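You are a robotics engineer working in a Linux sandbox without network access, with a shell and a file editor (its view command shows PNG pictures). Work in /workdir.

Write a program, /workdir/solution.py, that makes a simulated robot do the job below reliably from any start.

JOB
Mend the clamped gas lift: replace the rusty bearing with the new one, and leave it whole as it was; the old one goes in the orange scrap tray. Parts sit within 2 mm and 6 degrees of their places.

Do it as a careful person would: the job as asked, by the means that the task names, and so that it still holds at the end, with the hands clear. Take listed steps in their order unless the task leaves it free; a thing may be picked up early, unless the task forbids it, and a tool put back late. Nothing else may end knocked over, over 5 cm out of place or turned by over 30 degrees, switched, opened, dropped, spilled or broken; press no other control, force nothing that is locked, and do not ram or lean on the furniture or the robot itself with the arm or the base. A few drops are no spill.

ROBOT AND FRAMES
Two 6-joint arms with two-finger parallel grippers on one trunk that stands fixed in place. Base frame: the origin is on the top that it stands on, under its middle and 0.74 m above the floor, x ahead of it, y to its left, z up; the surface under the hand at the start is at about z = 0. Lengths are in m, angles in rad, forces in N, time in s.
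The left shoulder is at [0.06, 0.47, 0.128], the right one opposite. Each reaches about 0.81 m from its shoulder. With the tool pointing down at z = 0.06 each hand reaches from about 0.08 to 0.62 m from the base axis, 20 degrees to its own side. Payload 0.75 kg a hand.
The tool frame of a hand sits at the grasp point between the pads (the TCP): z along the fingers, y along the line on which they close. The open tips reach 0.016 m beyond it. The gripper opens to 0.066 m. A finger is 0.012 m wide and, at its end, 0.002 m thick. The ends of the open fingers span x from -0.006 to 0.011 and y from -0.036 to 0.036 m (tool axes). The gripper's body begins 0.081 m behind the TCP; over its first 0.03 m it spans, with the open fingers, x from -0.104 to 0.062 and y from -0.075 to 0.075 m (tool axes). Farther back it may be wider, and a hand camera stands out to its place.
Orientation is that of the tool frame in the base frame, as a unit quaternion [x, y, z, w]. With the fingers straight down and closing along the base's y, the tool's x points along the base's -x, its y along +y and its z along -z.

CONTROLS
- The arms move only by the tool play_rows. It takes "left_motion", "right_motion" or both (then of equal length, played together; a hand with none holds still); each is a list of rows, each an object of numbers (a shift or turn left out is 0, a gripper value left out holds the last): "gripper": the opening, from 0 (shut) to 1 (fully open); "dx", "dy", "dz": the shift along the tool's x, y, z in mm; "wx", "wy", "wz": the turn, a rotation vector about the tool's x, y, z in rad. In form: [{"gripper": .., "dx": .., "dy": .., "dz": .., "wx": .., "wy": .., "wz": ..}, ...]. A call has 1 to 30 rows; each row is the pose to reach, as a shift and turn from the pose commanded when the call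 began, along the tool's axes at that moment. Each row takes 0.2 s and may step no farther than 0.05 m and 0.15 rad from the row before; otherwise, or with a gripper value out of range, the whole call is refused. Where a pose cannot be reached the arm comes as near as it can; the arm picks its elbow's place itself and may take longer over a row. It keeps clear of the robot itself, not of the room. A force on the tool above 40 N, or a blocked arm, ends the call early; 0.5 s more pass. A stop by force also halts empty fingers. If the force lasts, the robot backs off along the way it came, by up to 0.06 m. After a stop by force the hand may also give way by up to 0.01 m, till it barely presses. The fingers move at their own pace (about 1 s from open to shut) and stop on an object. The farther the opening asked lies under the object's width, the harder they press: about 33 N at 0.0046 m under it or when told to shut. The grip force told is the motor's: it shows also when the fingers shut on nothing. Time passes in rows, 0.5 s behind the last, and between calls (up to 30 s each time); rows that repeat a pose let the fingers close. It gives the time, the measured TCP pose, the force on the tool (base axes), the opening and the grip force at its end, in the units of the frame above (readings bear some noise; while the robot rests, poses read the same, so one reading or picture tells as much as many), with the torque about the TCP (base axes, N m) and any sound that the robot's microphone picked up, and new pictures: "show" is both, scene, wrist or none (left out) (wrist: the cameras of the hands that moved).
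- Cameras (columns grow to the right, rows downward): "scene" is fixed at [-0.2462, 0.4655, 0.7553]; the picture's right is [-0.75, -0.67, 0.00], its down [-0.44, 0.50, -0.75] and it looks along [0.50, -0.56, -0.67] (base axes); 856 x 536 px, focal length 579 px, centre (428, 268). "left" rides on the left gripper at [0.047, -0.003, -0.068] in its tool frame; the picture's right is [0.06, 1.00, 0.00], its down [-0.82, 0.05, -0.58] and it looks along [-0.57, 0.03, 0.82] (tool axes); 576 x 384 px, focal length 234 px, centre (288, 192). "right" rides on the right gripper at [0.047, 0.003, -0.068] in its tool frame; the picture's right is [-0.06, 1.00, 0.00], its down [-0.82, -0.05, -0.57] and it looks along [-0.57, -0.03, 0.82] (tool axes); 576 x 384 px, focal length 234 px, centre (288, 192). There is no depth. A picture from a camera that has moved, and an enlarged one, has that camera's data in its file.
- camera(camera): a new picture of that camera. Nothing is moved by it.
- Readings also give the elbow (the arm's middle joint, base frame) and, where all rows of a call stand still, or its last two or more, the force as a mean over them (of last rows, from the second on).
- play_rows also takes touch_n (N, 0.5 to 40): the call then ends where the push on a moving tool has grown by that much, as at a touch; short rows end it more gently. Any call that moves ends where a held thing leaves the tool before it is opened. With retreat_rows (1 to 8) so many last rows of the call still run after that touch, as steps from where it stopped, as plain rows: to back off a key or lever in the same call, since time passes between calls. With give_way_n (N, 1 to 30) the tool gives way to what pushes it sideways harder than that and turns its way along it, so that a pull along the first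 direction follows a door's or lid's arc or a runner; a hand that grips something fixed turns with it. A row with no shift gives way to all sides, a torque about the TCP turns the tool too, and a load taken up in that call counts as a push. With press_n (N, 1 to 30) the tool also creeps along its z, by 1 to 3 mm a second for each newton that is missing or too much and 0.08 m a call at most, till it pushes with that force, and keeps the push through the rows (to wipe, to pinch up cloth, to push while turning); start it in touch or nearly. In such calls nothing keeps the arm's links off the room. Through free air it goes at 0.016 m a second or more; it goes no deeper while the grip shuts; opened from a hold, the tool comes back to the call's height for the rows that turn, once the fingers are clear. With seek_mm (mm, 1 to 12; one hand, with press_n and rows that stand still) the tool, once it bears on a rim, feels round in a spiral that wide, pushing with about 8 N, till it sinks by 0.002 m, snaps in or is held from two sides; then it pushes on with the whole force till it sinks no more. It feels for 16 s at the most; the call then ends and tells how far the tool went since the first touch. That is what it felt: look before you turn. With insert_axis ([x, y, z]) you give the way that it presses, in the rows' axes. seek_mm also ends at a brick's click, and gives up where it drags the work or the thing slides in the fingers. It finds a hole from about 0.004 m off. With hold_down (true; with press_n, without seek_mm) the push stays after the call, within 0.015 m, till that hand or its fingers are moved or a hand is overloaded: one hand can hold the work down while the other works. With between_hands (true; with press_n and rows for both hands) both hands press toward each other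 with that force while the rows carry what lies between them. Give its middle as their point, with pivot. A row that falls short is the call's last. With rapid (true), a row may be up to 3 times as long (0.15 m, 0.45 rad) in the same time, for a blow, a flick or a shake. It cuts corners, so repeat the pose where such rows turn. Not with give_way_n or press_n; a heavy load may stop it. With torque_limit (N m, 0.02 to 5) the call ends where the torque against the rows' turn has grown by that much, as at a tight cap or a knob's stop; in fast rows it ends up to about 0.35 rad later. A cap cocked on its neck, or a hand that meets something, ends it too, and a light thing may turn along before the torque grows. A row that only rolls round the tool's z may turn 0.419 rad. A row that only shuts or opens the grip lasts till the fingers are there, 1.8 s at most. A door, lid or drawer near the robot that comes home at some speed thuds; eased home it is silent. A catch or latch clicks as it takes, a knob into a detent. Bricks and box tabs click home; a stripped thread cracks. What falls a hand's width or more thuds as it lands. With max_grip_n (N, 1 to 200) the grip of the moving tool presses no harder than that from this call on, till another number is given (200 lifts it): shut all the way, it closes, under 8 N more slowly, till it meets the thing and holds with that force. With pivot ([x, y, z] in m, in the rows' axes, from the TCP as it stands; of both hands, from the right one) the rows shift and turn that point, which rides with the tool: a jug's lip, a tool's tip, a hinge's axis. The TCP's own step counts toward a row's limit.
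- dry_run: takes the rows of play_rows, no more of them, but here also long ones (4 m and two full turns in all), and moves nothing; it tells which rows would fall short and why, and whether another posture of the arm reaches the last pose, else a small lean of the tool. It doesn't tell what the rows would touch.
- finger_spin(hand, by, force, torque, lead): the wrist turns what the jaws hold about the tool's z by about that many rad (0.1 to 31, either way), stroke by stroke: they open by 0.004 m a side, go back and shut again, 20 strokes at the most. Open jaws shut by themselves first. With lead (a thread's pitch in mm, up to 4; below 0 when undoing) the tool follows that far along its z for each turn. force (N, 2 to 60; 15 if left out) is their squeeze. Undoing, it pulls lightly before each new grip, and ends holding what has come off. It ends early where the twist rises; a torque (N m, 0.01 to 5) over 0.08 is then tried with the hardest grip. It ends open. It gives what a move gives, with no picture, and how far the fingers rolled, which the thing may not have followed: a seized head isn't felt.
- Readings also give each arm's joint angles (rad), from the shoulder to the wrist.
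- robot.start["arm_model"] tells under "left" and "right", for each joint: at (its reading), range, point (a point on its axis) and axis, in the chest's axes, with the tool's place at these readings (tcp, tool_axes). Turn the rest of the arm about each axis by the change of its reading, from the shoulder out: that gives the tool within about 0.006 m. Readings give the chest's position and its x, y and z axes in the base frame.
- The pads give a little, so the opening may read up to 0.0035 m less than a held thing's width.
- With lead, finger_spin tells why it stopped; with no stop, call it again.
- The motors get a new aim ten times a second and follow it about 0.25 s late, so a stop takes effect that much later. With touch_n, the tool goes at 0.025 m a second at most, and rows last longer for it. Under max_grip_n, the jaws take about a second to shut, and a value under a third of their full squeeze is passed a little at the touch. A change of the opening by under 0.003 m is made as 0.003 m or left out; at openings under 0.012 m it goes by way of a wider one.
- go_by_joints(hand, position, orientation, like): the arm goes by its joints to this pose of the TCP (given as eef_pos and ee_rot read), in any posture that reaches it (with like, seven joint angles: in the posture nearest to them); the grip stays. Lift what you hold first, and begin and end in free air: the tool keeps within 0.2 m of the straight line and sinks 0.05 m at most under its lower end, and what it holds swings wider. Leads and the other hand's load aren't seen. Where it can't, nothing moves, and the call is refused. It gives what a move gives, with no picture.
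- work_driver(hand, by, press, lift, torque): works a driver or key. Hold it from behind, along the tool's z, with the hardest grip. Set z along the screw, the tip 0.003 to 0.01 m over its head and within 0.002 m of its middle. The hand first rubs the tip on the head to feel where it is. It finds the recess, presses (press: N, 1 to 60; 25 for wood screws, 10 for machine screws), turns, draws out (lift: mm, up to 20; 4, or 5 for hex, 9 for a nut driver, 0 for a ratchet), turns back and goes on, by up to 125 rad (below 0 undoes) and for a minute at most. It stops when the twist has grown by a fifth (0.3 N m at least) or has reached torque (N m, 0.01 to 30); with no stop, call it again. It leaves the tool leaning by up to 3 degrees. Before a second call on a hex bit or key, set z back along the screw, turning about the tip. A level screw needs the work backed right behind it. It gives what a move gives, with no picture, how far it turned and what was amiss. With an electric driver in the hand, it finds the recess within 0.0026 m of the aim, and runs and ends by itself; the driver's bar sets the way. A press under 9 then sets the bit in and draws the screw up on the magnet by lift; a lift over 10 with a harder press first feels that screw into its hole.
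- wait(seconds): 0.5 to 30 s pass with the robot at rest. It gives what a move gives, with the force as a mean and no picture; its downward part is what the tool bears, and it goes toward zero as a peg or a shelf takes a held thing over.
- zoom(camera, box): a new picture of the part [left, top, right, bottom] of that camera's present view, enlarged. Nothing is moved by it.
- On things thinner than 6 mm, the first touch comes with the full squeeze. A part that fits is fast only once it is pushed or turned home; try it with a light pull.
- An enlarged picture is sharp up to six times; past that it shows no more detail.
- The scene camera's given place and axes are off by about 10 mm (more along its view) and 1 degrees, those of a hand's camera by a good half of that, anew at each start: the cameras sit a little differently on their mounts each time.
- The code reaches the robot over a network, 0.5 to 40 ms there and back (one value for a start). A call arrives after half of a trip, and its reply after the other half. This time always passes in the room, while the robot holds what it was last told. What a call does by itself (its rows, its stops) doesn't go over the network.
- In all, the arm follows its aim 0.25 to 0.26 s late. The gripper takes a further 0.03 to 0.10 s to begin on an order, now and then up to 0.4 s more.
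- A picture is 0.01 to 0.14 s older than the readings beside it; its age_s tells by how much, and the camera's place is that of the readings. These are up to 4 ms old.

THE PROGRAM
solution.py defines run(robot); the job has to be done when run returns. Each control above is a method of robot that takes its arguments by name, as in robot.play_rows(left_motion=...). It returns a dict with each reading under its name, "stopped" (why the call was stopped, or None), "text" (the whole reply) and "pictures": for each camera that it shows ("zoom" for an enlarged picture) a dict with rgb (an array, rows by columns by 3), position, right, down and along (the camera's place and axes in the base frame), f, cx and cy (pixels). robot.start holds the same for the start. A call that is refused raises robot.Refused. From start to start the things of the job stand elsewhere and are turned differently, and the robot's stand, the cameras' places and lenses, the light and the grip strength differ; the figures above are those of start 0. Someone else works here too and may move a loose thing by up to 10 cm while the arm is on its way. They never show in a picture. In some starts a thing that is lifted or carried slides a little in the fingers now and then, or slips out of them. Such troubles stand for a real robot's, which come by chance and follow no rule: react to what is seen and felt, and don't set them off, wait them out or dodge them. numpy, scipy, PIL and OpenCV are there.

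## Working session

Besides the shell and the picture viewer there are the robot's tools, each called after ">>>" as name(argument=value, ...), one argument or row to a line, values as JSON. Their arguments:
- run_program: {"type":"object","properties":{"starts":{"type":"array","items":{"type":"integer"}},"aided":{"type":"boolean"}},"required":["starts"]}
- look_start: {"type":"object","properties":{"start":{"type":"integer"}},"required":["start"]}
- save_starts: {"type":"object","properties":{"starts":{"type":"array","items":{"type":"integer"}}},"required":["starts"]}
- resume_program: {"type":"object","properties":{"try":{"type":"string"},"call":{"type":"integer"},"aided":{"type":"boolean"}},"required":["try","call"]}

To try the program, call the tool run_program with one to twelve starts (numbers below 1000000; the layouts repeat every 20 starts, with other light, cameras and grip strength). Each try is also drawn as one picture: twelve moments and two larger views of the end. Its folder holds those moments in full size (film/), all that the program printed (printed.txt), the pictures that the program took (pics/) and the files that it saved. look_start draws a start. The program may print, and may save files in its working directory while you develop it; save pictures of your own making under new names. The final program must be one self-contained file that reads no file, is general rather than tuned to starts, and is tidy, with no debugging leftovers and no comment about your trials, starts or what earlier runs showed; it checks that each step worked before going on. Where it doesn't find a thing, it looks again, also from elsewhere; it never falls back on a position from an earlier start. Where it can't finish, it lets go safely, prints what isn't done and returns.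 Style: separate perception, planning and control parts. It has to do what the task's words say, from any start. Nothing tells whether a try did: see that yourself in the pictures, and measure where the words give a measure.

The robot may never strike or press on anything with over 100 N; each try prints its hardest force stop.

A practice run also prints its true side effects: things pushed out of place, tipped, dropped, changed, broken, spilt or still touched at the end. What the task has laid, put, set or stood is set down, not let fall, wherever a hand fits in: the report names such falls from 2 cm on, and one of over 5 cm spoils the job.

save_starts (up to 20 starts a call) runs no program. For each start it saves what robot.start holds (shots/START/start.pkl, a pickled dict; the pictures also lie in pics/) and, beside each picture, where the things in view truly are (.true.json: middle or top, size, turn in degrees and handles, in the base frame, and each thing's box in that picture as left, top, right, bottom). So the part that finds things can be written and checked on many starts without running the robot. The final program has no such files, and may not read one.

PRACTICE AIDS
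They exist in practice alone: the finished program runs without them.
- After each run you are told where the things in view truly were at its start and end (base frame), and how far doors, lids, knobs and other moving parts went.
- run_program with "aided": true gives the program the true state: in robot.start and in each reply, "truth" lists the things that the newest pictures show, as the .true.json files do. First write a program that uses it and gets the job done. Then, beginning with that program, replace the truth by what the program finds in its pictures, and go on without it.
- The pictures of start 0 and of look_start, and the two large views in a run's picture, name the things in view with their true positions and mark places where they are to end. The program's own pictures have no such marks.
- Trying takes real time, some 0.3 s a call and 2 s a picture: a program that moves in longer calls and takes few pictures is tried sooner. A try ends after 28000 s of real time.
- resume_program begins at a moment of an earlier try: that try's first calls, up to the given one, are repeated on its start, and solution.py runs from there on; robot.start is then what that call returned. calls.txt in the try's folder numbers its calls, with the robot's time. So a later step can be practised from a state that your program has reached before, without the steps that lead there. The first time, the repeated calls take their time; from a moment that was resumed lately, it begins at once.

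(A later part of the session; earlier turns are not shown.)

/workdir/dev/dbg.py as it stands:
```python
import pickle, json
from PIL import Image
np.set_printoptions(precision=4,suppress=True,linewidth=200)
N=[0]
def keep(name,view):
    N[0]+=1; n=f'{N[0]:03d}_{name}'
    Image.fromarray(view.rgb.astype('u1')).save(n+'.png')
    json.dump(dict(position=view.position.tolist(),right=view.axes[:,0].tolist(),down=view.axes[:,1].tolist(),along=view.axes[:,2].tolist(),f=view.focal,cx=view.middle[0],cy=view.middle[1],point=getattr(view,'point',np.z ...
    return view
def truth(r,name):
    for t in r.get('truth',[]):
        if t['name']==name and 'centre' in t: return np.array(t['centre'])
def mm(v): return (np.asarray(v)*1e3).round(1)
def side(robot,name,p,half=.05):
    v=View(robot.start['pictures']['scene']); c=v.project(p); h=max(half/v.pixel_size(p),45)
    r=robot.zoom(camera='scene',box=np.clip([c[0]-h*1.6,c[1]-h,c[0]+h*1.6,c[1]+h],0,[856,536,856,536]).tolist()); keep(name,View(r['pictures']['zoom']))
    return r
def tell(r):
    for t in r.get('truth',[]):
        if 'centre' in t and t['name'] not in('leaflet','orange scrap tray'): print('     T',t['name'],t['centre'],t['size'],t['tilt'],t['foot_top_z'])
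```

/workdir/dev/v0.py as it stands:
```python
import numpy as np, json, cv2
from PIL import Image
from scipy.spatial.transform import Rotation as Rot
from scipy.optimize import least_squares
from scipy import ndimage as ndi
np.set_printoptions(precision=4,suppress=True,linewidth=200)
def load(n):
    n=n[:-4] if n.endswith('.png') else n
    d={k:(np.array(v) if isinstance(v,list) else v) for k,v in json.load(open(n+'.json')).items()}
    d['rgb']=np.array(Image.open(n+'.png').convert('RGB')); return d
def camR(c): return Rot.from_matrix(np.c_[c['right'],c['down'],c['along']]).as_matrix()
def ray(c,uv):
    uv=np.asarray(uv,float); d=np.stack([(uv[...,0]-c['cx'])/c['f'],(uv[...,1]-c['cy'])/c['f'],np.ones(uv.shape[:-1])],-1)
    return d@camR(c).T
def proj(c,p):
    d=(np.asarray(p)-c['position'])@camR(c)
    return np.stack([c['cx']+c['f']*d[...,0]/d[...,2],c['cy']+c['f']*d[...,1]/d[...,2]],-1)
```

```bash
cd /workdir; ls; ls src dev runs; cat mk.sh; cat src/10_base.py src/20_see.py
```

```text
__pycache__
dev
mk.sh
mont.py
pics
runs
shots
solution.py
src
start0
dev:
a1.py
a10.py
a11.py
a12.py
a2.py
a3.py
a4.py
a5.py
a6.py
a7.py
a8.py
a9.py
chain.py
ctl0.py
dbg.py
e1.py
e10.py
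e2.py
e3.py
e4.py
e5.py
e6.py
e7.py
e8.py
e9.py
exp.py
kin.py
lib0.py
off.py
v0.py

runs:
002_start7
003_start2
004_start3
004_start4
005_start2
006_start2
006_start3
006_start4
007_start0
007_start4
008_start0
008_start2
008_start3
008_start4
009_start2
010_start2
011_start2
012_start2
013_start2

src:
10_base.py
20_see.py
30_plan.py
40_arm.py
#!/bin/bash
cd /workdir; cat src/[1-4]*.py dev/dbg.py dev/exp.py dev/$1.py > solution.py; python3 -m py_compile solution.py
import cv2
import numpy as np
from scipy import ndimage
from scipy.spatial.transform import Rotation

MM = 1e-3
UP = np.array([0.0, 0.0, 1.0])


def turn(vector):
    """The rotation matrix of a rotation vector."""
    return cv2.Rodrigues(np.asarray(vector, float))[0]


def turn_of(matrix):
    """The rotation vector of a rotation matrix."""
    return Rotation.from_matrix(matrix).as_rotvec()


def unit(vectors):
    return vectors / np.linalg.norm(vectors, axis=-1, keepdims=True)


def at_height(point, z):
    return np.array([point[0], point[1], z])


def heading(azimuth):
    return np.array([np.cos(azimuth), np.sin(azimuth), 0.0])


def apart(a, b):
    """The level distance between two points."""
    return float(np.hypot(a[0] - b[0], a[1] - b[1]))


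def tool_axes(azimuth, pitch):
    """Fingers pointing down, leaning by pitch toward azimuth, the camera on top."""
    z = np.sin(pitch) * heading(azimuth) - np.cos(pitch) * UP
    x = np.cos(pitch) * heading(azimuth) + np.sin(pitch) * UP
    return np.column_stack([x, np.cross(z, x), z])


def robust_solve(rows, values, noise, prior):
    """Solves rows @ x = values, discounting outliers; prior is the expected size of each x."""
    weights = np.ones(len(values))
    for spread in (8, 4, 2, 1, 1, 1):
        normal = rows.T @ (rows * weights[:, None]) + np.diag((noise / np.asarray(prior)) ** 2)
        x = np.linalg.solve(normal, rows.T @ (weights * values))
        weights = 1 / (1 + ((rows @ x - values) / (spread * noise)) ** 2) ** 2
    return x


class View:
    """A picture, with the place and the axes of its camera in the base frame."""

    def __init__(self, picture):
        self.rgb = np.asarray(picture["rgb"], np.float32)[..., :3]
        self.focal = float(picture["f"])
        self.middle = np.array([picture["cx"], picture["cy"]], float)
        self.position = np.array(picture["position"], float)
        self.axes = Rotation.from_matrix(
            np.column_stack([picture["right"], picture["down"], picture["along"]])).as_matrix()

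    def project(self, points):
        local = (np.asarray(points) - self.position) @ self.axes
        return self.middle + self.focal * local[..., :2] / np.maximum(local[..., 2:], 1e-4)

    def ray(self, pixels):
        flat = (np.asarray(pixels, float) - self.middle) / self.focal
        return np.concatenate([flat, np.ones_like(flat[..., :1])], -1) @ self.axes.T

    def on_level(self, pixels, z):
        ray = self.ray(pixels)
        return self.position + ray * (z - self.position[2]) / ray[..., 2:]

    def shows(self, points, margin=2):
        pixels = self.project(points)
        size = np.array(self.rgb.shape[1::-1])
        return np.all((pixels > margin) & (pixels < size - margin), axis=-1)

    def pixel_size(self, point):
        return float((np.asarray(point) - self.position) @ self.axes[:, 2]) / self.focal

    def sample(self, points, blur=0.0):
        """The colours at a two-dimensional array of points."""
        image = cv2.GaussianBlur(self.rgb, (0, 0), blur) if blur > 0.3 else self.rgb
        pixels = (self.project(points) - 0.5).astype(np.float32)
        return cv2.remap(image, pixels[..., 0], pixels[..., 1], cv2.INTER_LINEAR,
                         borderMode=cv2.BORDER_REPLICATE)


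class Outline:
    """Points along an edge, each with the edge's direction and its outward normal."""

    def __init__(self, points, tangents, normals):
        self.points, self.tangents, self.normals = points, tangents, normals

    @staticmethod
    def circle(radius, count=96):
        angles = (np.arange(count) + 0.5) * 2 * np.pi / count
        normals = np.column_stack([np.cos(angles), np.sin(angles), 0 * angles])
        return Outline(radius * normals, np.cross(UP, normals), normals)

    @staticmethod
    def line(start, end, normal, count):
        points = np.linspace(start, end, count)
        return Outline(points, np.tile(unit(points[-1] - points[0]), (count, 1)),
                       np.tile(np.asarray(normal, float), (count, 1)))

    @staticmethod
    def rectangle(size, corner=4 * MM):
        sides = []
        for across, along in ((0, 1), (1, 0)):
            reach = np.eye(3)[along] * (size[along] / 2 - corner)
            for normal in (np.eye(3)[across], -np.eye(3)[across]):
                middle = normal * size[across] / 2
                sides.append(Outline.line(middle - reach, middle + reach, normal, int(size[along] / (3 * MM))))
        return Outline.join(sides)

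    @staticmethod
    def join(outlines):
        return Outline(*(np.concatenate([getattr(o, name) for o in outlines])
                         for name in ("points", "tangents", "normals")))

    def placed(self, position, axes=np.eye(3), scale=1.0):
        return Outline(position + scale * self.points @ axes.T, self.tangents @ axes.T, self.normals @ axes.T)


def level_grid(middle, half, step):
    offsets = np.arange(-int(half / step), int(half / step) + 1) * step
    x, y = np.meshgrid(offsets, offsets)
    return middle + np.stack([x, y, 0 * x], -1)


def edge_field(view, grid, step):
    """How edge-like each grid point is, as the cosine and sine of twice the edge's direction."""
    pixel = view.pixel_size(grid[len(grid) // 2, len(grid) // 2])
    image = np.sqrt(view.sample(grid, max(0.8, 0.7 * step / pixel)) + 10)
    dx = cv2.Sobel(image, cv2.CV_32F, 1, 0) / 8
    dy = cv2.Sobel(image, cv2.CV_32F, 0, 1) / 8
    field = np.stack([(dx * dx - dy * dy).sum(-1), 2 * (dx * dy).sum(-1)], -1)
    strength = np.linalg.norm(field, axis=-1, keepdims=True)
    floor = max(12 * np.percentile(strength, 35), 0.004)
    gain = np.sqrt(strength) / (np.sqrt(strength) + np.sqrt(floor)) / (strength + floor)
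    return (field * gain * view.shows(grid)[..., None]).astype(np.float32)


def match_outline(view, outlines, guess, search, step):
    """The best of some level outlines within search of guess: its index, its place and its score."""
    size = max(np.abs(o.points[:, :2]).max() for o in outlines) + 2 * step
    grid = level_grid(guess, size + search, step)
    field = edge_field(view, grid, step)
    half = int(size / step)
    best = (0, guess, -1.0)
    for index, outline in enumerate(outlines):
        kernel = np.zeros((2 * half + 1, 2 * half + 1, 2), np.float32)
        columns, rows = np.round(outline.points[:, :2] / step).astype(int).T + half
        nx, ny = outline.normals[:, :2].T
        np.add.at(kernel, (rows, columns), np.column_stack([nx * nx - ny * ny, 2 * nx * ny]) / len(nx))
        scores = cv2.matchTemplate(field, kernel, cv2.TM_CCORR)
        row, column = np.unravel_index(scores.argmax(), scores.shape)
        if scores[row, column] > best[2]:
            best = (index, grid[row + half, column + half], float(scores[row, column]))
    return best


def trace_edges(view, outline, reach, darker_inside=False):
    """Looks for the edge near each point of an outline.

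    Gives which points have one, and for each the normal of the plane through the camera and that
    edge, and the shift along this normal that brings the point into the plane."""
    step = 0.4 * view.pixel_size(outline.points.mean(0))
    across = np.arange(-int(reach / step) - 10, int(reach / step) + 11) * step
    lines = outline.points[:, None] + across[:, None] * outline.normals[:, None]
    colours = sum(view.sample(lines + k * step * outline.tangents[:, None]) for k in (-6, -3, 0, 3, 6)) / 5
    slope = ndimage.gaussian_filter1d(colours, 2.5, axis=1, order=1)[:, 9:-9]
    slope = slope.mean(-1) if darker_inside else np.linalg.norm(slope, axis=-1)
    peak = slope[:, 1:-1].argmax(1) + 1
    before, top, after = (slope[np.arange(len(peak)), peak + k] for k in (-1, 0, 1))
    found = (top > 0.5) & (top > before) & (top >= after) & view.shows(outline.points)
    fine = 0.5 * (before - after) / np.minimum(before - 2 * top + after, -1e-6)
    edges = outline.points + (across[9:-9][peak] + step * np.clip(fine, -1, 1))[:, None] * outline.normals
    planes = unit(np.cross(edges - view.position, outline.tangents))
    return found, planes, ((view.position - outline.points) * planes).sum(1)


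def fit_outline(view, outline, position, axes, reaches, shift, tilt=1e-6, darker_inside=False):
    """Moves an outline onto its edges, by about shift and tilt at most.

    Gives its position, its axes and the share of its points that then lie on an edge."""
    start, start_axes = position, axes
    prior = np.concatenate([np.broadcast_to(shift, 3), np.broadcast_to(tilt, 3)])
    noise = 0.7 * view.pixel_size(outline.placed(position, axes).points.mean(0))
    change = np.zeros(6)
    for reach in reaches:
        placed = outline.placed(position, axes)
        found, planes, gaps = trace_edges(view, placed, reach, darker_inside)
        rows = np.hstack([planes, np.cross(placed.points - position, planes)])
        change = robust_solve(rows[found], (gaps + rows @ change)[found], noise, prior)
        position, axes = start + change[:3], turn(change[3:]) @ start_axes
    found, _, gaps = trace_edges(view, outline.placed(position, axes), reaches[-1], darker_inside)
    return position, axes, float(np.mean(found & (np.abs(gaps) < 1.5 * noise)))


def find_round(view, guess, rims, search, depth):
    """The top of an upright round thing near guess, and how sure that is.

    rims lists its circular edges as (radius, depth under the top); depth is the doubt in its height."""
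    outline = Outline.join([Outline.circle(radius).placed(-below * UP) for radius, below in rims])
    flat = Outline(view.on_level(view.project(guess + outline.points), guess[2]) - guess,
                   outline.tangents, outline.normals)
    radius = max(radius for radius, _ in rims)
    step = max(1.3 * view.pixel_size(guess), 0.12 * MM)
    count = int(radius * depth / (view.position[2] - guess[2]) / step + 0.7)
    scales = 1 + step / radius * np.arange(-count, count + 1)
    index, seen, score = match_outline(view, [flat.placed(0, scale=s) for s in scales], guess, search, step)
    top = view.position + (seen - view.position) / scales[index]
    top, _, share = fit_outline(view, outline, top, np.eye(3), (2 * step, 1.5 * step), (MM, MM, 0.3 * depth))
    return top, score, share


FINGER_CORNER = np.array([-5 * MM, 0.0, 16 * MM])
FINGER_TIP_WIDTH = 10 * MM
FINGER_UNDERSIDE = unit(np.array([-0.165, 0.0, -1.0]))


def finger_outline(opening):
    """The tip edge and the lower edge of both pads, in the tool frame."""
    edges = []
    for side in (-1, 1):
        corner = FINGER_CORNER + [0, side * opening / 2, 0]
        tip = np.array([FINGER_TIP_WIDTH, 0, 0])
        edges.append(Outline.line(corner + 0.1 * tip, corner + 0.9 * tip, [0, -side, 0], 20))
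        edges.append(Outline.line(corner + 2 * MM * FINGER_UNDERSIDE, corner + 26 * MM * FINGER_UNDERSIDE,
                                  [0, -side, 0], 24))
    return Outline.join(edges)


def find_fingers(view, tcp, axes, opening):
    """The tool's position and axes as the picture shows them, and the share of edges that agree."""
    fingers = finger_outline(opening)
    outline = fingers.placed(tcp, axes)
    steps = np.arange(-20, 21, 1.6) * MM
    shifts = np.stack(np.meshgrid(steps, steps, steps), -1).reshape(-1, 3) @ view.axes.T
    points, normals = outline.points[::3], outline.normals[::3]
    inside, outside = (view.sample(shifts[:, None] + points + k * 1.2 * MM * normals, 2).mean(-1) for k in (-1, 1))
    contrast = np.clip((outside - inside) / (outside + inside + 1), 0, 0.4).mean(1)
    return fit_outline(view, fingers, tcp + shifts[contrast.argmax()], axes,
                       (2.5 * MM, 1.5 * MM, MM, 0.6 * MM), 0.02, 0.003, darker_inside=True)
```

```bash
cd /workdir; cat src/30_plan.py src/40_arm.py
```

```text
class Chain:
    """The kinematics of one arm, from the model that the robot tells."""

    def __init__(self, model, chest):
        self.used = [i for i, axis in enumerate(model["axis"]) if np.linalg.norm(axis) > 0.5]
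        self.at = np.array(model["at"])[self.used]
        self.limits = np.array(model["range"])[self.used]
        self.points = np.array(model["point"])[self.used] + chest
        self.directions = unit(np.array(model["axis"])[self.used])
        self.tcp = np.array(model["tcp"]) + chest
        self.axes = Rotation.from_matrix(np.array(model["tool_axes"]).T).as_matrix()
        self.shoulder = self.points[0]

    def forward(self, angles):
        """The TCP, the tool's axes, the Jacobian and the joints' places."""
        rotation, shift, points, directions = np.eye(3), np.zeros(3), [], []
        for point, direction, angle in zip(self.points, self.directions, angles - self.at):
            points.append(rotation @ point + shift)
            directions.append(rotation @ direction)
            step = turn(direction * angle)
            shift = shift + rotation @ (point - step @ point)
            rotation = rotation @ step
        tcp = rotation @ self.tcp + shift
        points, directions = np.array(points), np.array(directions)
        return tcp, rotation @ self.axes, np.vstack([np.cross(directions, tcp - points).T, directions.T]), points

    def inverse(self, tcp, axes, seed):
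        """The joint angles near seed for a pose, and by how much they miss it."""
        angles, weights = np.array(seed, float), np.array([1, 1, 1, 0.2, 0.2, 0.2])
        for _ in range(60):
            now, now_axes, jacobian, _ = self.forward(angles)
            miss = weights * np.concatenate([tcp - now, turn_of(axes @ now_axes.T)])
            if np.linalg.norm(miss) < 2e-6:
                break
            jacobian = jacobian * weights[:, None]
            step = np.linalg.solve(jacobian.T @ jacobian + 1e-5 * np.eye(6), jacobian.T @ miss)
            angles = np.clip(angles + step * min(1, 0.3 / np.abs(step).max()), *self.limits.T)
        return angles, float(np.linalg.norm(miss))

    def azimuth(self, point):
        return float(np.arctan2(point[1] - self.shoulder[1], point[0] - self.shoulder[0]))

    def posture(self, tcp, axes):
        """The joint angles for a pose with the elbow up and the wrist bent down."""
        hand = self.directions[0, 2]
        swing = np.sign(hand * np.cross(heading(self.azimuth(tcp)), axes[:, 2])[2])
        return self.inverse(tcp, axes, [hand * self.azimuth(tcp), 0.2, 1.2, 0.2 * swing, 1.1, 2.6 * swing])

    def slack(self, angles):
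        """How far each joint sags behind its command, and how far friction holds it back."""
        joints = self.forward(angles)[3]
        shoulder = 0.0015 + 0.084 * apart(joints[4], joints[0]) ** 2
        return (np.array([0, -shoulder, -0.008, 0.0023 * np.sign(angles[3]), -0.0015, 0]),
                np.array([0.0022, 0.0035 + 0.52 * shoulder, 0.0088, 0.0035, 0.0045, 0.002]))


FULL_OPENING = 66 * MM


class Arm:
    """One arm. Its poses are those of the point between the lowest corners of the two pads."""

    def __init__(self, robot, side):
        self.robot, self.side = robot, side
        self.chain = Chain(robot.start["arm_model"][side], np.array(robot.start["chest position"]))
        self.skew = np.eye(3)
        self.bias = np.zeros(3)
        self.take(robot.start)
        self.commanded = self.tcp, self.read_axes
        view = View(robot.start["pictures"][side])
        self.told_mount = self.read_axes.T @ (view.position - self.tcp), self.read_axes.T @ view.axes
        self.mount = self.told_mount

    def take(self, reply):
        self.reply = reply
        self.tcp = np.array(reply[self.side + "_eef_pos"])
        self.read_axes = Rotation.from_quat(reply[self.side + "_ee_rot"]).as_matrix()
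        self.angles = np.array(reply[self.side + "_joint angles"])[self.chain.used]
        self.opening = reply[self.side + "_grip_width"]
        self.force = np.array(reply[self.side + "_ft_force"])

    @property
    def axes(self):
        return self.skew @ self.read_axes

    @property
    def point(self):
        return self.tcp + self.axes @ FINGER_CORNER

    def correct(self, picture):
        """The view of a picture from the hand, with the camera where it truly is."""
        view = View(picture)
        read_axes = view.axes @ self.told_mount[1].T
        view.tcp = view.position - read_axes @ self.told_mount[0]
        view.tool = self.skew @ read_axes
        view.position, view.axes = view.tcp + view.tool @ self.mount[0], view.tool @ self.mount[1]
        view.point = view.tcp + view.tool @ FINGER_CORNER
        return view

    def picture(self, middle=None, half=None):
        """A picture of everything, or of what lies within half of middle."""
        if middle is None:
            return self.robot.camera(camera=self.side)["pictures"][self.side]
        told = self.robot.start["pictures"][self.side]
        local = (self.axes.T @ (middle - self.tcp) - self.mount[0]) @ self.mount[1]
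        size = np.array(told["rgb"].shape[1::-1], float)
        reach = size / 2 * np.clip(2 * told["f"] * half / local[2] / size[1], 1 / 6, 1)
        pixel = np.clip(np.array([told["cx"], told["cy"]]) + told["f"] * local[:2] / local[2], reach, size - reach)
        box = np.concatenate([pixel - reach, pixel + reach])
        return self.robot.zoom(camera=self.side, box=box.tolist())["pictures"]["zoom"]

    def look(self, middle=None, half=None):
        return self.correct(self.picture(middle, half))

    def play(self, poses, opening=None, **options):
        """Sends poses of the TCP as rows."""
        tcp, axes = self.commanded
        rows = [dict(zip(("dx", "dy", "dz", "wx", "wy", "wz"),
                         np.concatenate([axes.T @ (p - tcp) / MM, turn_of(axes.T @ a)]).tolist())) for p, a in poses]
        if opening is not None:
            rows = [dict(row, gripper=float(np.clip(opening / FULL_OPENING, 0, 1))) for row in rows]
        self.take(self.robot.play_rows(**{self.side + "_motion": rows}, **options))
        self.commanded = poses[-1]

    def swing_to(self, point, axes):
        """Goes to a pose by the joints, through free air."""
        tcp, read_axes = point - axes @ FINGER_CORNER, self.skew.T @ axes
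        angles = np.zeros(7)
        angles[self.chain.used] = self.chain.posture(tcp, read_axes)[0]
        self.take(self.robot.go_by_joints(hand=self.side, position=tcp.tolist(), like=angles.tolist(),
                                          orientation=Rotation.from_matrix(read_axes).as_quat().tolist()))
        self.commanded = tcp, read_axes

    def follow(self, path, opening=None, relax=True):
        """Goes through poses, leading each joint by its sag and friction so that the tool stays on them."""
        angles, _ = self.chain.inverse(self.tcp, self.read_axes, self.angles)
        poses = []
        for point, axes in path:
            tcp, read_axes = point - axes @ FINGER_CORNER, self.skew.T @ axes
            before, (angles, _) = angles, self.chain.inverse(tcp, read_axes, angles)
            sag, friction = self.chain.slack(angles)
            jacobian = self.chain.forward(angles)[2]
            lead = jacobian @ (sag + friction * np.clip((angles - before) * len(path) / 0.0012, -1, 1))
            poses.append((tcp + self.bias + lead[:3], turn(lead[3:]) @ read_axes))
        poses.append(poses[-1])
        if relax:
            lead = jacobian @ sag
            poses.append((tcp + self.bias + lead[:3], turn(lead[3:]) @ read_axes))
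        for first in range(0, len(poses), 30):
            self.play(poses[first:first + 30], opening)

    def move(self, point, axes, step=0.025, opening=None):
        """Goes straight to a pose."""
        start, rotation = self.point, turn_of(axes @ self.axes.T)
        count = int(max(np.linalg.norm(point - start) / step, np.linalg.norm(rotation) / 0.1)) + 1
        self.follow([(start + (point - start) * k, turn(rotation * (k - 1)) @ axes)
                     for k in np.arange(1, count + 1) / count], opening)

    def settle(self, point, axes, level=0.5 * MM, height=0.8 * MM, tries=8, step=0.015, opening=None):
        """Goes to a pose and corrects until it is there."""
        for attempt in range(tries):
            self.move(point, axes, step, opening)
            miss = point - self.point
            self.bias += np.clip(0.3 * miss, -MM, MM)
            if np.hypot(*miss[:2]) < level and abs(miss[2]) < height:
                break
        print(f'   settle {attempt+1} miss {(miss*1e3).round(1)} bias {(self.bias*1e3).round(1)}')
        return miss

    def grip(self, opening, force=200):
        self.play([self.commanded] * 2, opening, max_grip_n=force)
```

```bash
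cd /workdir; cat dev/dbg.py dev/exp.py dev/e9.py dev/off.py; cat mont.py
```

```text
import pickle, json
from PIL import Image
np.set_printoptions(precision=4,suppress=True,linewidth=200)
N=[0]
def keep(name,view):
    N[0]+=1; n=f'{N[0]:03d}_{name}'
    Image.fromarray(view.rgb.astype('u1')).save(n+'.png')
    json.dump(dict(position=view.position.tolist(),right=view.axes[:,0].tolist(),down=view.axes[:,1].tolist(),along=view.axes[:,2].tolist(),f=view.focal,cx=view.middle[0],cy=view.middle[1],point=getattr(view,'point',np.zeros(3)).tolist()),open(n+'.json','w'))
    return view
def truth(r,name):
    for t in r.get('truth',[]):
        if t['name']==name and 'centre' in t: return np.array(t['centre'])
def mm(v): return (np.asarray(v)*1e3).round(1)
def side(robot,name,p,half=.05):
    v=View(robot.start['pictures']['scene']); c=v.project(p); h=max(half/v.pixel_size(p),45)
    r=robot.zoom(camera='scene',box=np.clip([c[0]-h*1.6,c[1]-h,c[0]+h*1.6,c[1]+h],0,[856,536,856,536]).tolist()); keep(name,View(r['pictures']['zoom']))
    return r
def tell(r):
    for t in r.get('truth',[]):
        if 'centre' in t and t['name'] not in('leaflet','orange scrap tray'): print('     T',t['name'],t['centre'],t['size'],t['tilt'],t['foot_top_z'])
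PITCH=np.radians(30)
RIMS=dict(cap=[(8.05*MM,0),(9.6*MM,1.6*MM)],brass=[(11.92*MM,0)],tube=[(22.6*MM,0),(23.5*MM,.8*MM)],pin=[(2.03*MM,0),(3.02*MM,MM)],ring=[(12*MM,0)],steel=[(14.2*MM,0)],bearing=[(12.7*MM,0)],rod=[(3*MM,0),(4*MM,MM)])
def calib(A):
    v=keep('fing',A.look(A.point,.042)); p,R,sh=find_fingers(v,v.tcp,v.tool,A.opening)
    A.mount=R.T@(v.position-p),R.T@v.axes; print('mount',mm(A.mount[0]),sh)
def relevel(A,up):
    A.skew=turn(np.cross(up,UP))@A.skew; print('skew',np.degrees(turn_of(A.skew)))
def find_rect(v,guess,size,search):
    o=Outline.rectangle(size); c=[(a,s) for a in np.radians(np.arange(-8,9,2)) for s in (.95,1,1.05)]
    i,seen,sc=match_outline(v,[o.placed(0,turn(a*UP),s) for a,s in c],guess,search,1.5*MM)
    a,s=c[i]; p=v.position+(seen-v.position)/s
    p,R,sh=fit_outline(v,o,p,turn(a*UP),(5*MM,3*MM,2*MM,1.5*MM,MM),.01,.05); print('rect',mm(p),np.degrees(turn_of(R)),round(sc,2),sh); return p,R
def circle(A,name,guess,search=3*MM,depth=3*MM):
    rims=RIMS[name.split('_')[0]]; r=max(a for a,b in rims)
    v=keep(name,A.look(guess,r+search+3*MM)); c,sc,sh=find_round(v,guess,rims,search,depth)
    print(' circle',name,mm(c),'d',mm(c-guess),'from pt',mm(c-v.point),round(sc,2),round(sh,2)); return c,v
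def level_lift(A,name,top,height,search):
    top,v=circle(A,name,top,search,6*MM)
    v2=keep('plate',A.look(top-height*UP,.1)); P,Rp=find_rect(v2,top-height*UP,(.08,.12),.03); up=unit(top-P); print('len',mm(np.linalg.norm(top-P)))
    relevel(A,up); return v.tcp+turn(np.cross(up,UP))@(top-v.tcp)
u=lambda R:unit(at_height(R[:,2],0))
def pick(A,name,top,depth,ahead,R,rise):
    r=max(a for a,b in RIMS[name])
    A.settle(top+[0,0,.012],R,MM,2*MM,opening=2*r+.012); top,v=circle(A,name,top,3*MM,3*MM)
    goal=top-depth*UP-ahead*u(R)
    A.settle(goal,R); c,v=circle(A,name+'_at',top,2*MM,2*MM)
    A.grip(0); print('grip',name,mm(A.opening),A.reply[A.side+'_grip_force'],'F',A.force,'moved',mm(A.point-goal)); c,v=circle(A,name+'_held',c,2*MM,2*MM)
    held=v.tool.T@(c-v.point); p0=A.point
    for k in rise:
        A.move(at_height(goal,p0[2]+k),R,step=.004 if k<.03 else .012); print('  rise',k,mm(A.point-p0),'F',A.force,mm(A.opening),A.reply['stopped'],A.reply.get('sound'))
    c,v=circle(A,name+'_up',A.point+A.axes@held,2*MM,2*MM); held2=v.tool.T@(c-v.point); print('held',mm(held),mm(held2))
    return held2,top
def put(A,name,held,seat,R,clear):
    r=max(a for a,b in RIMS[name])
    goal=seat-R@held
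    A.move(goal+[0,0,.04],R); A.settle(goal+[0,0,clear],R); circle(A,name+'_over',A.point+A.axes@held,2*MM,2*MM)
    A.move(goal,R,step=.002); print('  down',mm(A.point-goal),'F',A.force); circle(A,name+'_down',A.point+A.axes@held,2*MM,2*MM)
    A.grip(2*r+.008); A.move(goal+[0,0,.03],R,step=.008); return circle(A,name+'_left',seat,3*MM,3*MM)[0]
def run(robot):
    L=truth(robot.start,'retaining cap'); L[2]=0; B=L+[-.02,-.21,.006]; NB=truth(robot.start,'new bearing')
    A=Arm(robot,'right')
    RB=tool_axes(A.chain.azimuth(B)+.35,PITCH); RL=tool_axes(A.chain.azimuth(L)+.35,PITCH)
    A.swing_to(B+[0,0,.08],RB); calib(A)
    for i in range(2):
        v=keep('board',A.look()); B,Rb=find_rect(v,B,(.09,.17),.03); relevel(A,Rb[:,2]); B=v.tcp+turn(np.cross(Rb[:,2],UP))@(B-v.tcp)
        A.move(B+[0,0,.07],RB)
    yaw=turn_of(Rb)[2]; skB=A.skew
    pegs=[B+turn(yaw*UP)@[x,y,.020] for y in(.05,0,-.05) for x in(.025,-.025)]
    pegs=sorted(pegs,key=lambda p:-min(apart(p,NB),.04))[:4]
    for i,p in enumerate(pegs):
        A.move(p+[0,0,.012],RB); pegs[i],_=circle(A,'pin',p,7*MM,3*MM)
    bB=A.bias.copy()
    A.move(at_height(B,.27),RB); A.move(L+[0,0,.27],RL)
    cap=L+[0,0,.209+B[2]]
    for i in range(2):
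        cap=level_lift(A,'cap',cap,.207,25*MM if i==0 else 4*MM); A.move(cap+[0,0,.03],RL)
    skL=A.skew; bL=A.bias.copy()
    def toB():
        nonlocal bL
        bL=A.bias.copy(); A.move(at_height(A.point,.25),RL); A.skew=skB; A.bias=bB.copy(); A.move(at_height(B,.22),RB)
    def toL():
        nonlocal bB
        bB=A.bias.copy(); A.move(at_height(B,.24),RB); A.skew=skL; A.bias=bL.copy(); A.move(at_height(cap,.25),RL)
    held,cap=pick(A,'cap',cap,12*MM,1.5*MM,RL,(.002,.004,.008,.016,.03))
    toB(); put(A,'cap',held,pegs[0]+[0,0,.008],RB,.012); toL()
    held,top=pick(A,'brass',cap-[0,0,.017],3.4*MM,.5*MM,RL,(.004,.02,.03))
    toB(); put(A,'brass',held,pegs[1]-[0,0,.004],RB,.012); toL()
    for h in (.04,.008):
        A.settle(cap+[0,0,h],RL,MM,2*MM,opening=.066); circle(A,'rod',cap-[0,0,.003],2*MM,4*MM); tube,_=circle(A,'tube',top-[0,0,.004],2*MM,4*MM)
    RT=tool_axes(A.chain.azimuth(L)+.35,np.radians(60))
    A.move(cap+[0,0,.02],RT); tube,_=circle(A,'tube',tube,8*MM,6*MM)
    held,tube=pick(A,'tube',tube,22*MM,0*MM,RT,(.01,.06,.16)); keep('tube_all',A.look()); keep('tube_z',A.look(A.point-.08*UP,.05))
    A.move(A.point+[0,0,.05],RT)
    A2=Arm(robot,'left'); az=A2.chain.azimuth(L)-.6; R2=tool_axes(az,np.radians(30))
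    A2.swing_to(L+[0,0,.2]-.16*u(R2),R2)
    R2=tool_axes(az,np.radians(135)); A2.move(L+[0,0,.19]-.1*u(R2),R2); A2.move(L+[0,0,.19]-.05*u(R2),R2); keep('left',A2.look()); v=keep('left',A2.look(L+[0,0,.27],.04)); keep('left',A2.look(L+[0,0,.19],.03)); tell(robot.camera(camera='left'))
    A2.move(L+[0,0,.2]-.2*u(R2),R2)
    S=np.array([.36,-.5,0]); RS=tool_axes(A.chain.azimuth(S)+.35,np.radians(60))
    A.move(at_height(B,A.point[2]),tool_axes(A.chain.azimuth(B)+.35,np.radians(60))); A.move(at_height(S,.2),RS); keep('tube_all',A.look())
    goal=at_height(S,B[2]-.006+.121)-RS@held; A.settle(goal+[0,0,.01],RS,2*MM,MM); A.move(goal-[0,0,.004],RS,step=.002); print('down',mm(A.point-goal),A.force)
    A.grip(.066); A.move(goal+[0,0,.06],RS); keep('tube_left',A.look())
    A.move(at_height(B,.27),RB); toL()
    for h in (.04,.015,-.002):
        A.settle(cap+[0,0,h],RL,MM,2*MM,opening=.066); circle(A,'rod',cap-[0,0,.003],2*MM,4*MM); keep('stack',A.look(cap-[0,0,.035],.02))
    tell(robot.camera(camera='right'))
    held,top=pick(A,'ring',cap-[0,0,.024],5.5*MM,.5*MM,RL,(.004,.02,.035))
    toB(); put(A,'ring',held,pegs[2],RB,.012); toL()
    for h in (.04,.015,-.002):
        A.settle(cap+[0,0,h],RL,MM,2*MM,opening=.066); circle(A,'rod',cap-[0,0,.008],2*MM,4*MM); keep('stack',A.look(cap-[0,0,.035],.02))
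    held,top=pick(A,'steel',cap-[0,0,.032],5.5*MM,.5*MM,RL,(.004,.02,.04))
    toB(); put(A,'steel',held,pegs[3]-[0,0,.005],RB,.012); toL()
    for h in (.04,.015,-.002):
        A.settle(cap+[0,0,h],RL,MM,2*MM,opening=.066); circle(A,'rod',cap-[0,0,.008],2*MM,4*MM); keep('stack',A.look(cap-[0,0,.035],.02))
    tell(robot.camera(camera='right'))
import glob,time,sys
for f in sorted(glob.glob('/workdir/src/[1-3]*.py')): exec(open(f).read())
from v0 import load
from PIL import Image
np.set_printoptions(precision=2,suppress=True,linewidth=200)
def V(pat):
    f=sorted(glob.glob('/workdir/runs/'+pat+'*.png'))[0]; d=load(f); v=View(d); v.point=d.get('point'); v.name=f; return v
def rings(v,guess,r0,r1,search=3e-3):
    out=[]
    for r in np.arange(r0,r1,.12e-3):
        i,seen,sc=match_outline(v,[Outline.circle(r,160)],guess,search,.12e-3); out.append((r,seen,sc))
    for k in range(1,len(out)-1):
        if out[k][2]>max(out[k-1][2],out[k+1][2],.45):
            r,seen,sc=out[k]; p,_,sh=fit_outline(v,Outline.circle(r),seen,np.eye(3),(.25e-3,.2e-3),(1e-3,1e-3,3e-3)); d=v.position[2]-p[2]
            print('   r/d %.5f r@z %.2f'%(r/d,1e3*r/d*(v.position[2]-guess[2])),(v.position+(p-v.position)*(v.position[2]-guess[2])/d)*1e3,'%.2f %.2f'%(sc,sh))
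import sys
from PIL import Image, ImageDraw
def mont(files,out,cols=2,w=None):
    ims=[Image.open(f).convert('RGB') for f in files]
    if w: ims=[m.resize((w,int(m.height*w/m.width)),Image.LANCZOS) for m in ims]
    cw=max(m.width for m in ims); ch=max(m.height for m in ims)
    rows=(len(ims)+cols-1)//cols
    W=Image.new('RGB',(cw*cols,ch*rows))
    d=ImageDraw.Draw(W)
    for i,m in enumerate(ims):
        W.paste(m,((i%cols)*cw,(i//cols)*ch))
        d.text(((i%cols)*cw+3,(i//cols)*ch+3),'/'.join(files[i].split('/')[-1:]),fill=(255,255,0))
    W.save(out)
if __name__=='__main__':
    mont(sys.argv[4:],sys.argv[1],int(sys.argv[2]),int(sys.argv[3]) or None)
```

View /workdir/start0/pics/000_scene.png

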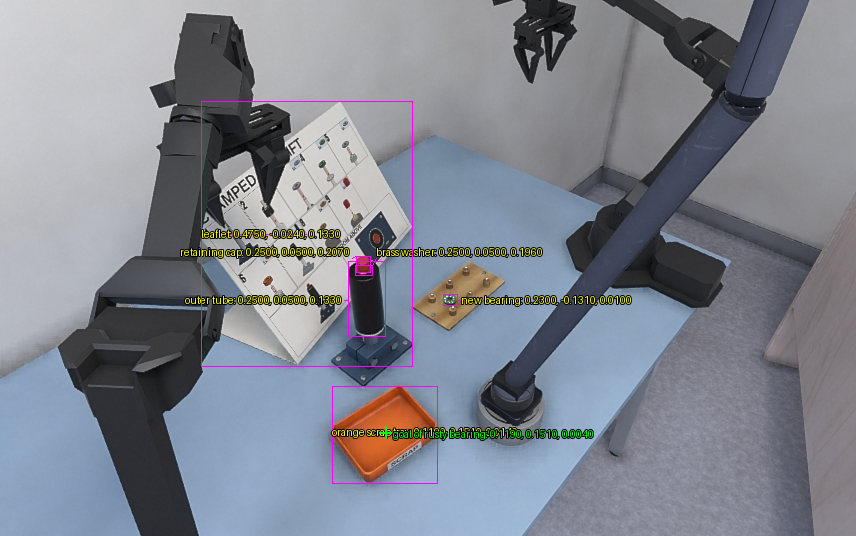

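```bash
cd /workdir; ls runs/012_start2 | head -150; cat dev/v0.py; ls shots/0 shots/0/pics; cat shots/0/pics/*scene*.true.json | head -c 5000; nproc; free -g
```

```text
001_fing.json
001_fing.png
002_board.json
002_board.png
003_board.json
003_board.png
004_pin.json
004_pin.png
005_pin.json
005_pin.png
006_pin.json
006_pin.png
007_pin.json
007_pin.png
008_cap.json
008_cap.png
009_plate.json
009_plate.png
010_cap.json
010_cap.png
011_plate.json
011_plate.png
012_cap.json
012_cap.png
013_cap_at.json
013_cap_at.png
014_cap_held.json
014_cap_held.png
015_cap_up.json
015_cap_up.png
016_cap_over.json
016_cap_over.png
017_cap_down.json
017_cap_down.png
018_cap_left.json
018_cap_left.png
019_brass.json
019_brass.png
020_brass_at.json
020_brass_at.png
021_brass_held.json
021_brass_held.png
022_brass_up.json
022_brass_up.png
023_brass_over.json
023_brass_over.png
024_brass_down.json
024_brass_down.png
025_brass_left.json
025_brass_left.png
026_rod.json
026_rod.png
027_tube.json
027_tube.png
028_rod.json
028_rod.png
029_tube.json
029_tube.png
030_tube.json
030_tube.png
031_tube.json
031_tube.png
032_tube_at.json
032_tube_at.png
033_tube_held.json
033_tube_held.png
034_tube_up.json
034_tube_up.png
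035_tube_all.json
035_tube_all.png
036_tube_z.json
036_tube_z.png
037_left.json
037_left.png
038_left.json
038_left.png
039_left.json
039_left.png
040_tube_all.json
040_tube_all.png
041_tube_left.json
041_tube_left.png
042_rod.json
042_rod.png
043_stack.json
043_stack.png
044_rod.json
044_rod.png
045_stack.json
045_stack.png
046_rod.json
046_rod.png
047_stack.json
047_stack.png
048_ring.json
048_ring.png
049_ring_at.json
049_ring_at.png
050_ring_held.json
050_ring_held.png
051_ring_up.json
051_ring_up.png
052_ring_over.json
052_ring_over.png
053_ring_down.json
053_ring_down.png
054_ring_left.json
054_ring_left.png
055_rod.json
055_rod.png
056_stack.json
056_stack.png
057_rod.json
057_rod.png
058_stack.json
058_stack.png
059_rod.json
059_rod.png
060_stack.json
060_stack.png
061_steel.json
061_steel.png
062_steel_at.json
062_steel_at.png
063_steel_held.json
063_steel_held.png
064_steel_up.json
064_steel_up.png
065_steel_over.json
065_steel_over.png
066_steel_down.json
066_steel_down.png
067_steel_left.json
067_steel_left.png
068_rod.json
068_rod.png
069_stack.json
069_stack.png
070_rod.json
070_rod.png
071_stack.json
071_stack.png
072_rod.json
072_rod.png
073_stack.json
073_stack.png
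calls.txt
film
film.png
pics
import numpy as np, json, cv2
from PIL import Image
from scipy.spatial.transform import Rotation as Rot
from scipy.optimize import least_squares
from scipy import ndimage as ndi
np.set_printoptions(precision=4,suppress=True,linewidth=200)
def load(n):
    n=n[:-4] if n.endswith('.png') else n
    d={k:(np.array(v) if isinstance(v,list) else v) for k,v in json.load(open(n+'.json')).items()}
    d['rgb']=np.array(Image.open(n+'.png').convert('RGB')); return d
def camR(c): return Rot.from_matrix(np.c_[c['right'],c['down'],c['along']]).as_matrix()
def ray(c,uv):
    uv=np.asarray(uv,float); d=np.stack([(uv[...,0]-c['cx'])/c['f'],(uv[...,1]-c['cy'])/c['f'],np.ones(uv.shape[:-1])],-1)
    return d@camR(c).T
def proj(c,p):
    d=(np.asarray(p)-c['position'])@camR(c)
    return np.stack([c['cx']+c['f']*d[...,0]/d[...,2],c['cy']+c['f']*d[...,1]/d[...,2]],-1)
shots/0:
pics
start.pkl

shots/0/pics:
000_left.json
000_left.png
000_left.true.json
000_right.json
000_right.png
000_right.true.json
000_scene.json
000_scene.png
000_scene.true.json
{"time_s": 0.0, "things": [{"name": "new bearing", "centre": [0.23, -0.131, 0.01], "size": [0.026, 0.025, 0.007], "yaw": -106.0, "tilt": 0, "foot_top_z": [0.006, 0.013], "box": [443, 294, 457, 305]}, {"name": "outer tube", "centre": [0.25, 0.05, 0.133], "size": [0.05, 0.049, 0.121], "yaw": -90.0, "tilt": 0, "foot_top_z": [0.073, 0.194], "box": [348, 261, 385, 336]}, {"name": "brass washer", "centre": [0.25, 0.05, 0.196], "size": [0.024, 0.024, 0.004], "yaw": -90.0, "tilt": 0, "foot_top_z": [0.194, 0.198], "box": [355, 265, 372, 275]}, {"name": "retaining cap", "centre": [0.25, 0.05, 0.207], "size": [0.019, 0.018, 0.016], "yaw": -90.0, "tilt": 0, "foot_top_z": [0.199, 0.215], "box": [356, 256, 370, 272]}, {"name": "orange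 scrap tray", "top": [0.119, 0.151, 0.004], "size": [0.116, 0.086], "yaw": -100.0}, {"name": "leaflet", "centre": [0.475, -0.024, 0.133], "size": [0.42, 0.193, 0.265], "yaw": -74.0, "tilt": 0, "foot_top_z": [0.0, 0.265], "box": [201, 101, 412, 366]}, {"name": "orange scrap tray", "centre": [0.119, 0.151, 0.014], "size": [0.13, 0.1, 0.028], "yaw": -100.0, "tilt": 0, "foot_top_z": [0.0, 0.028], "box": [332, 386, 437, 483]}]}2
               total        used        free      shared  buff/cache   available
Mem:               3           0           3           0           0           3
Swap:              0           0           0
```

```bash
cd /workdir; R=runs/012_start2; python3 mont.py /tmp/m.png 3 576 $R/03[5-9]*.png $R/04[0-9]*.png $R/05[0-1]*.png $R/053*.png
```

```text
(no output)
```

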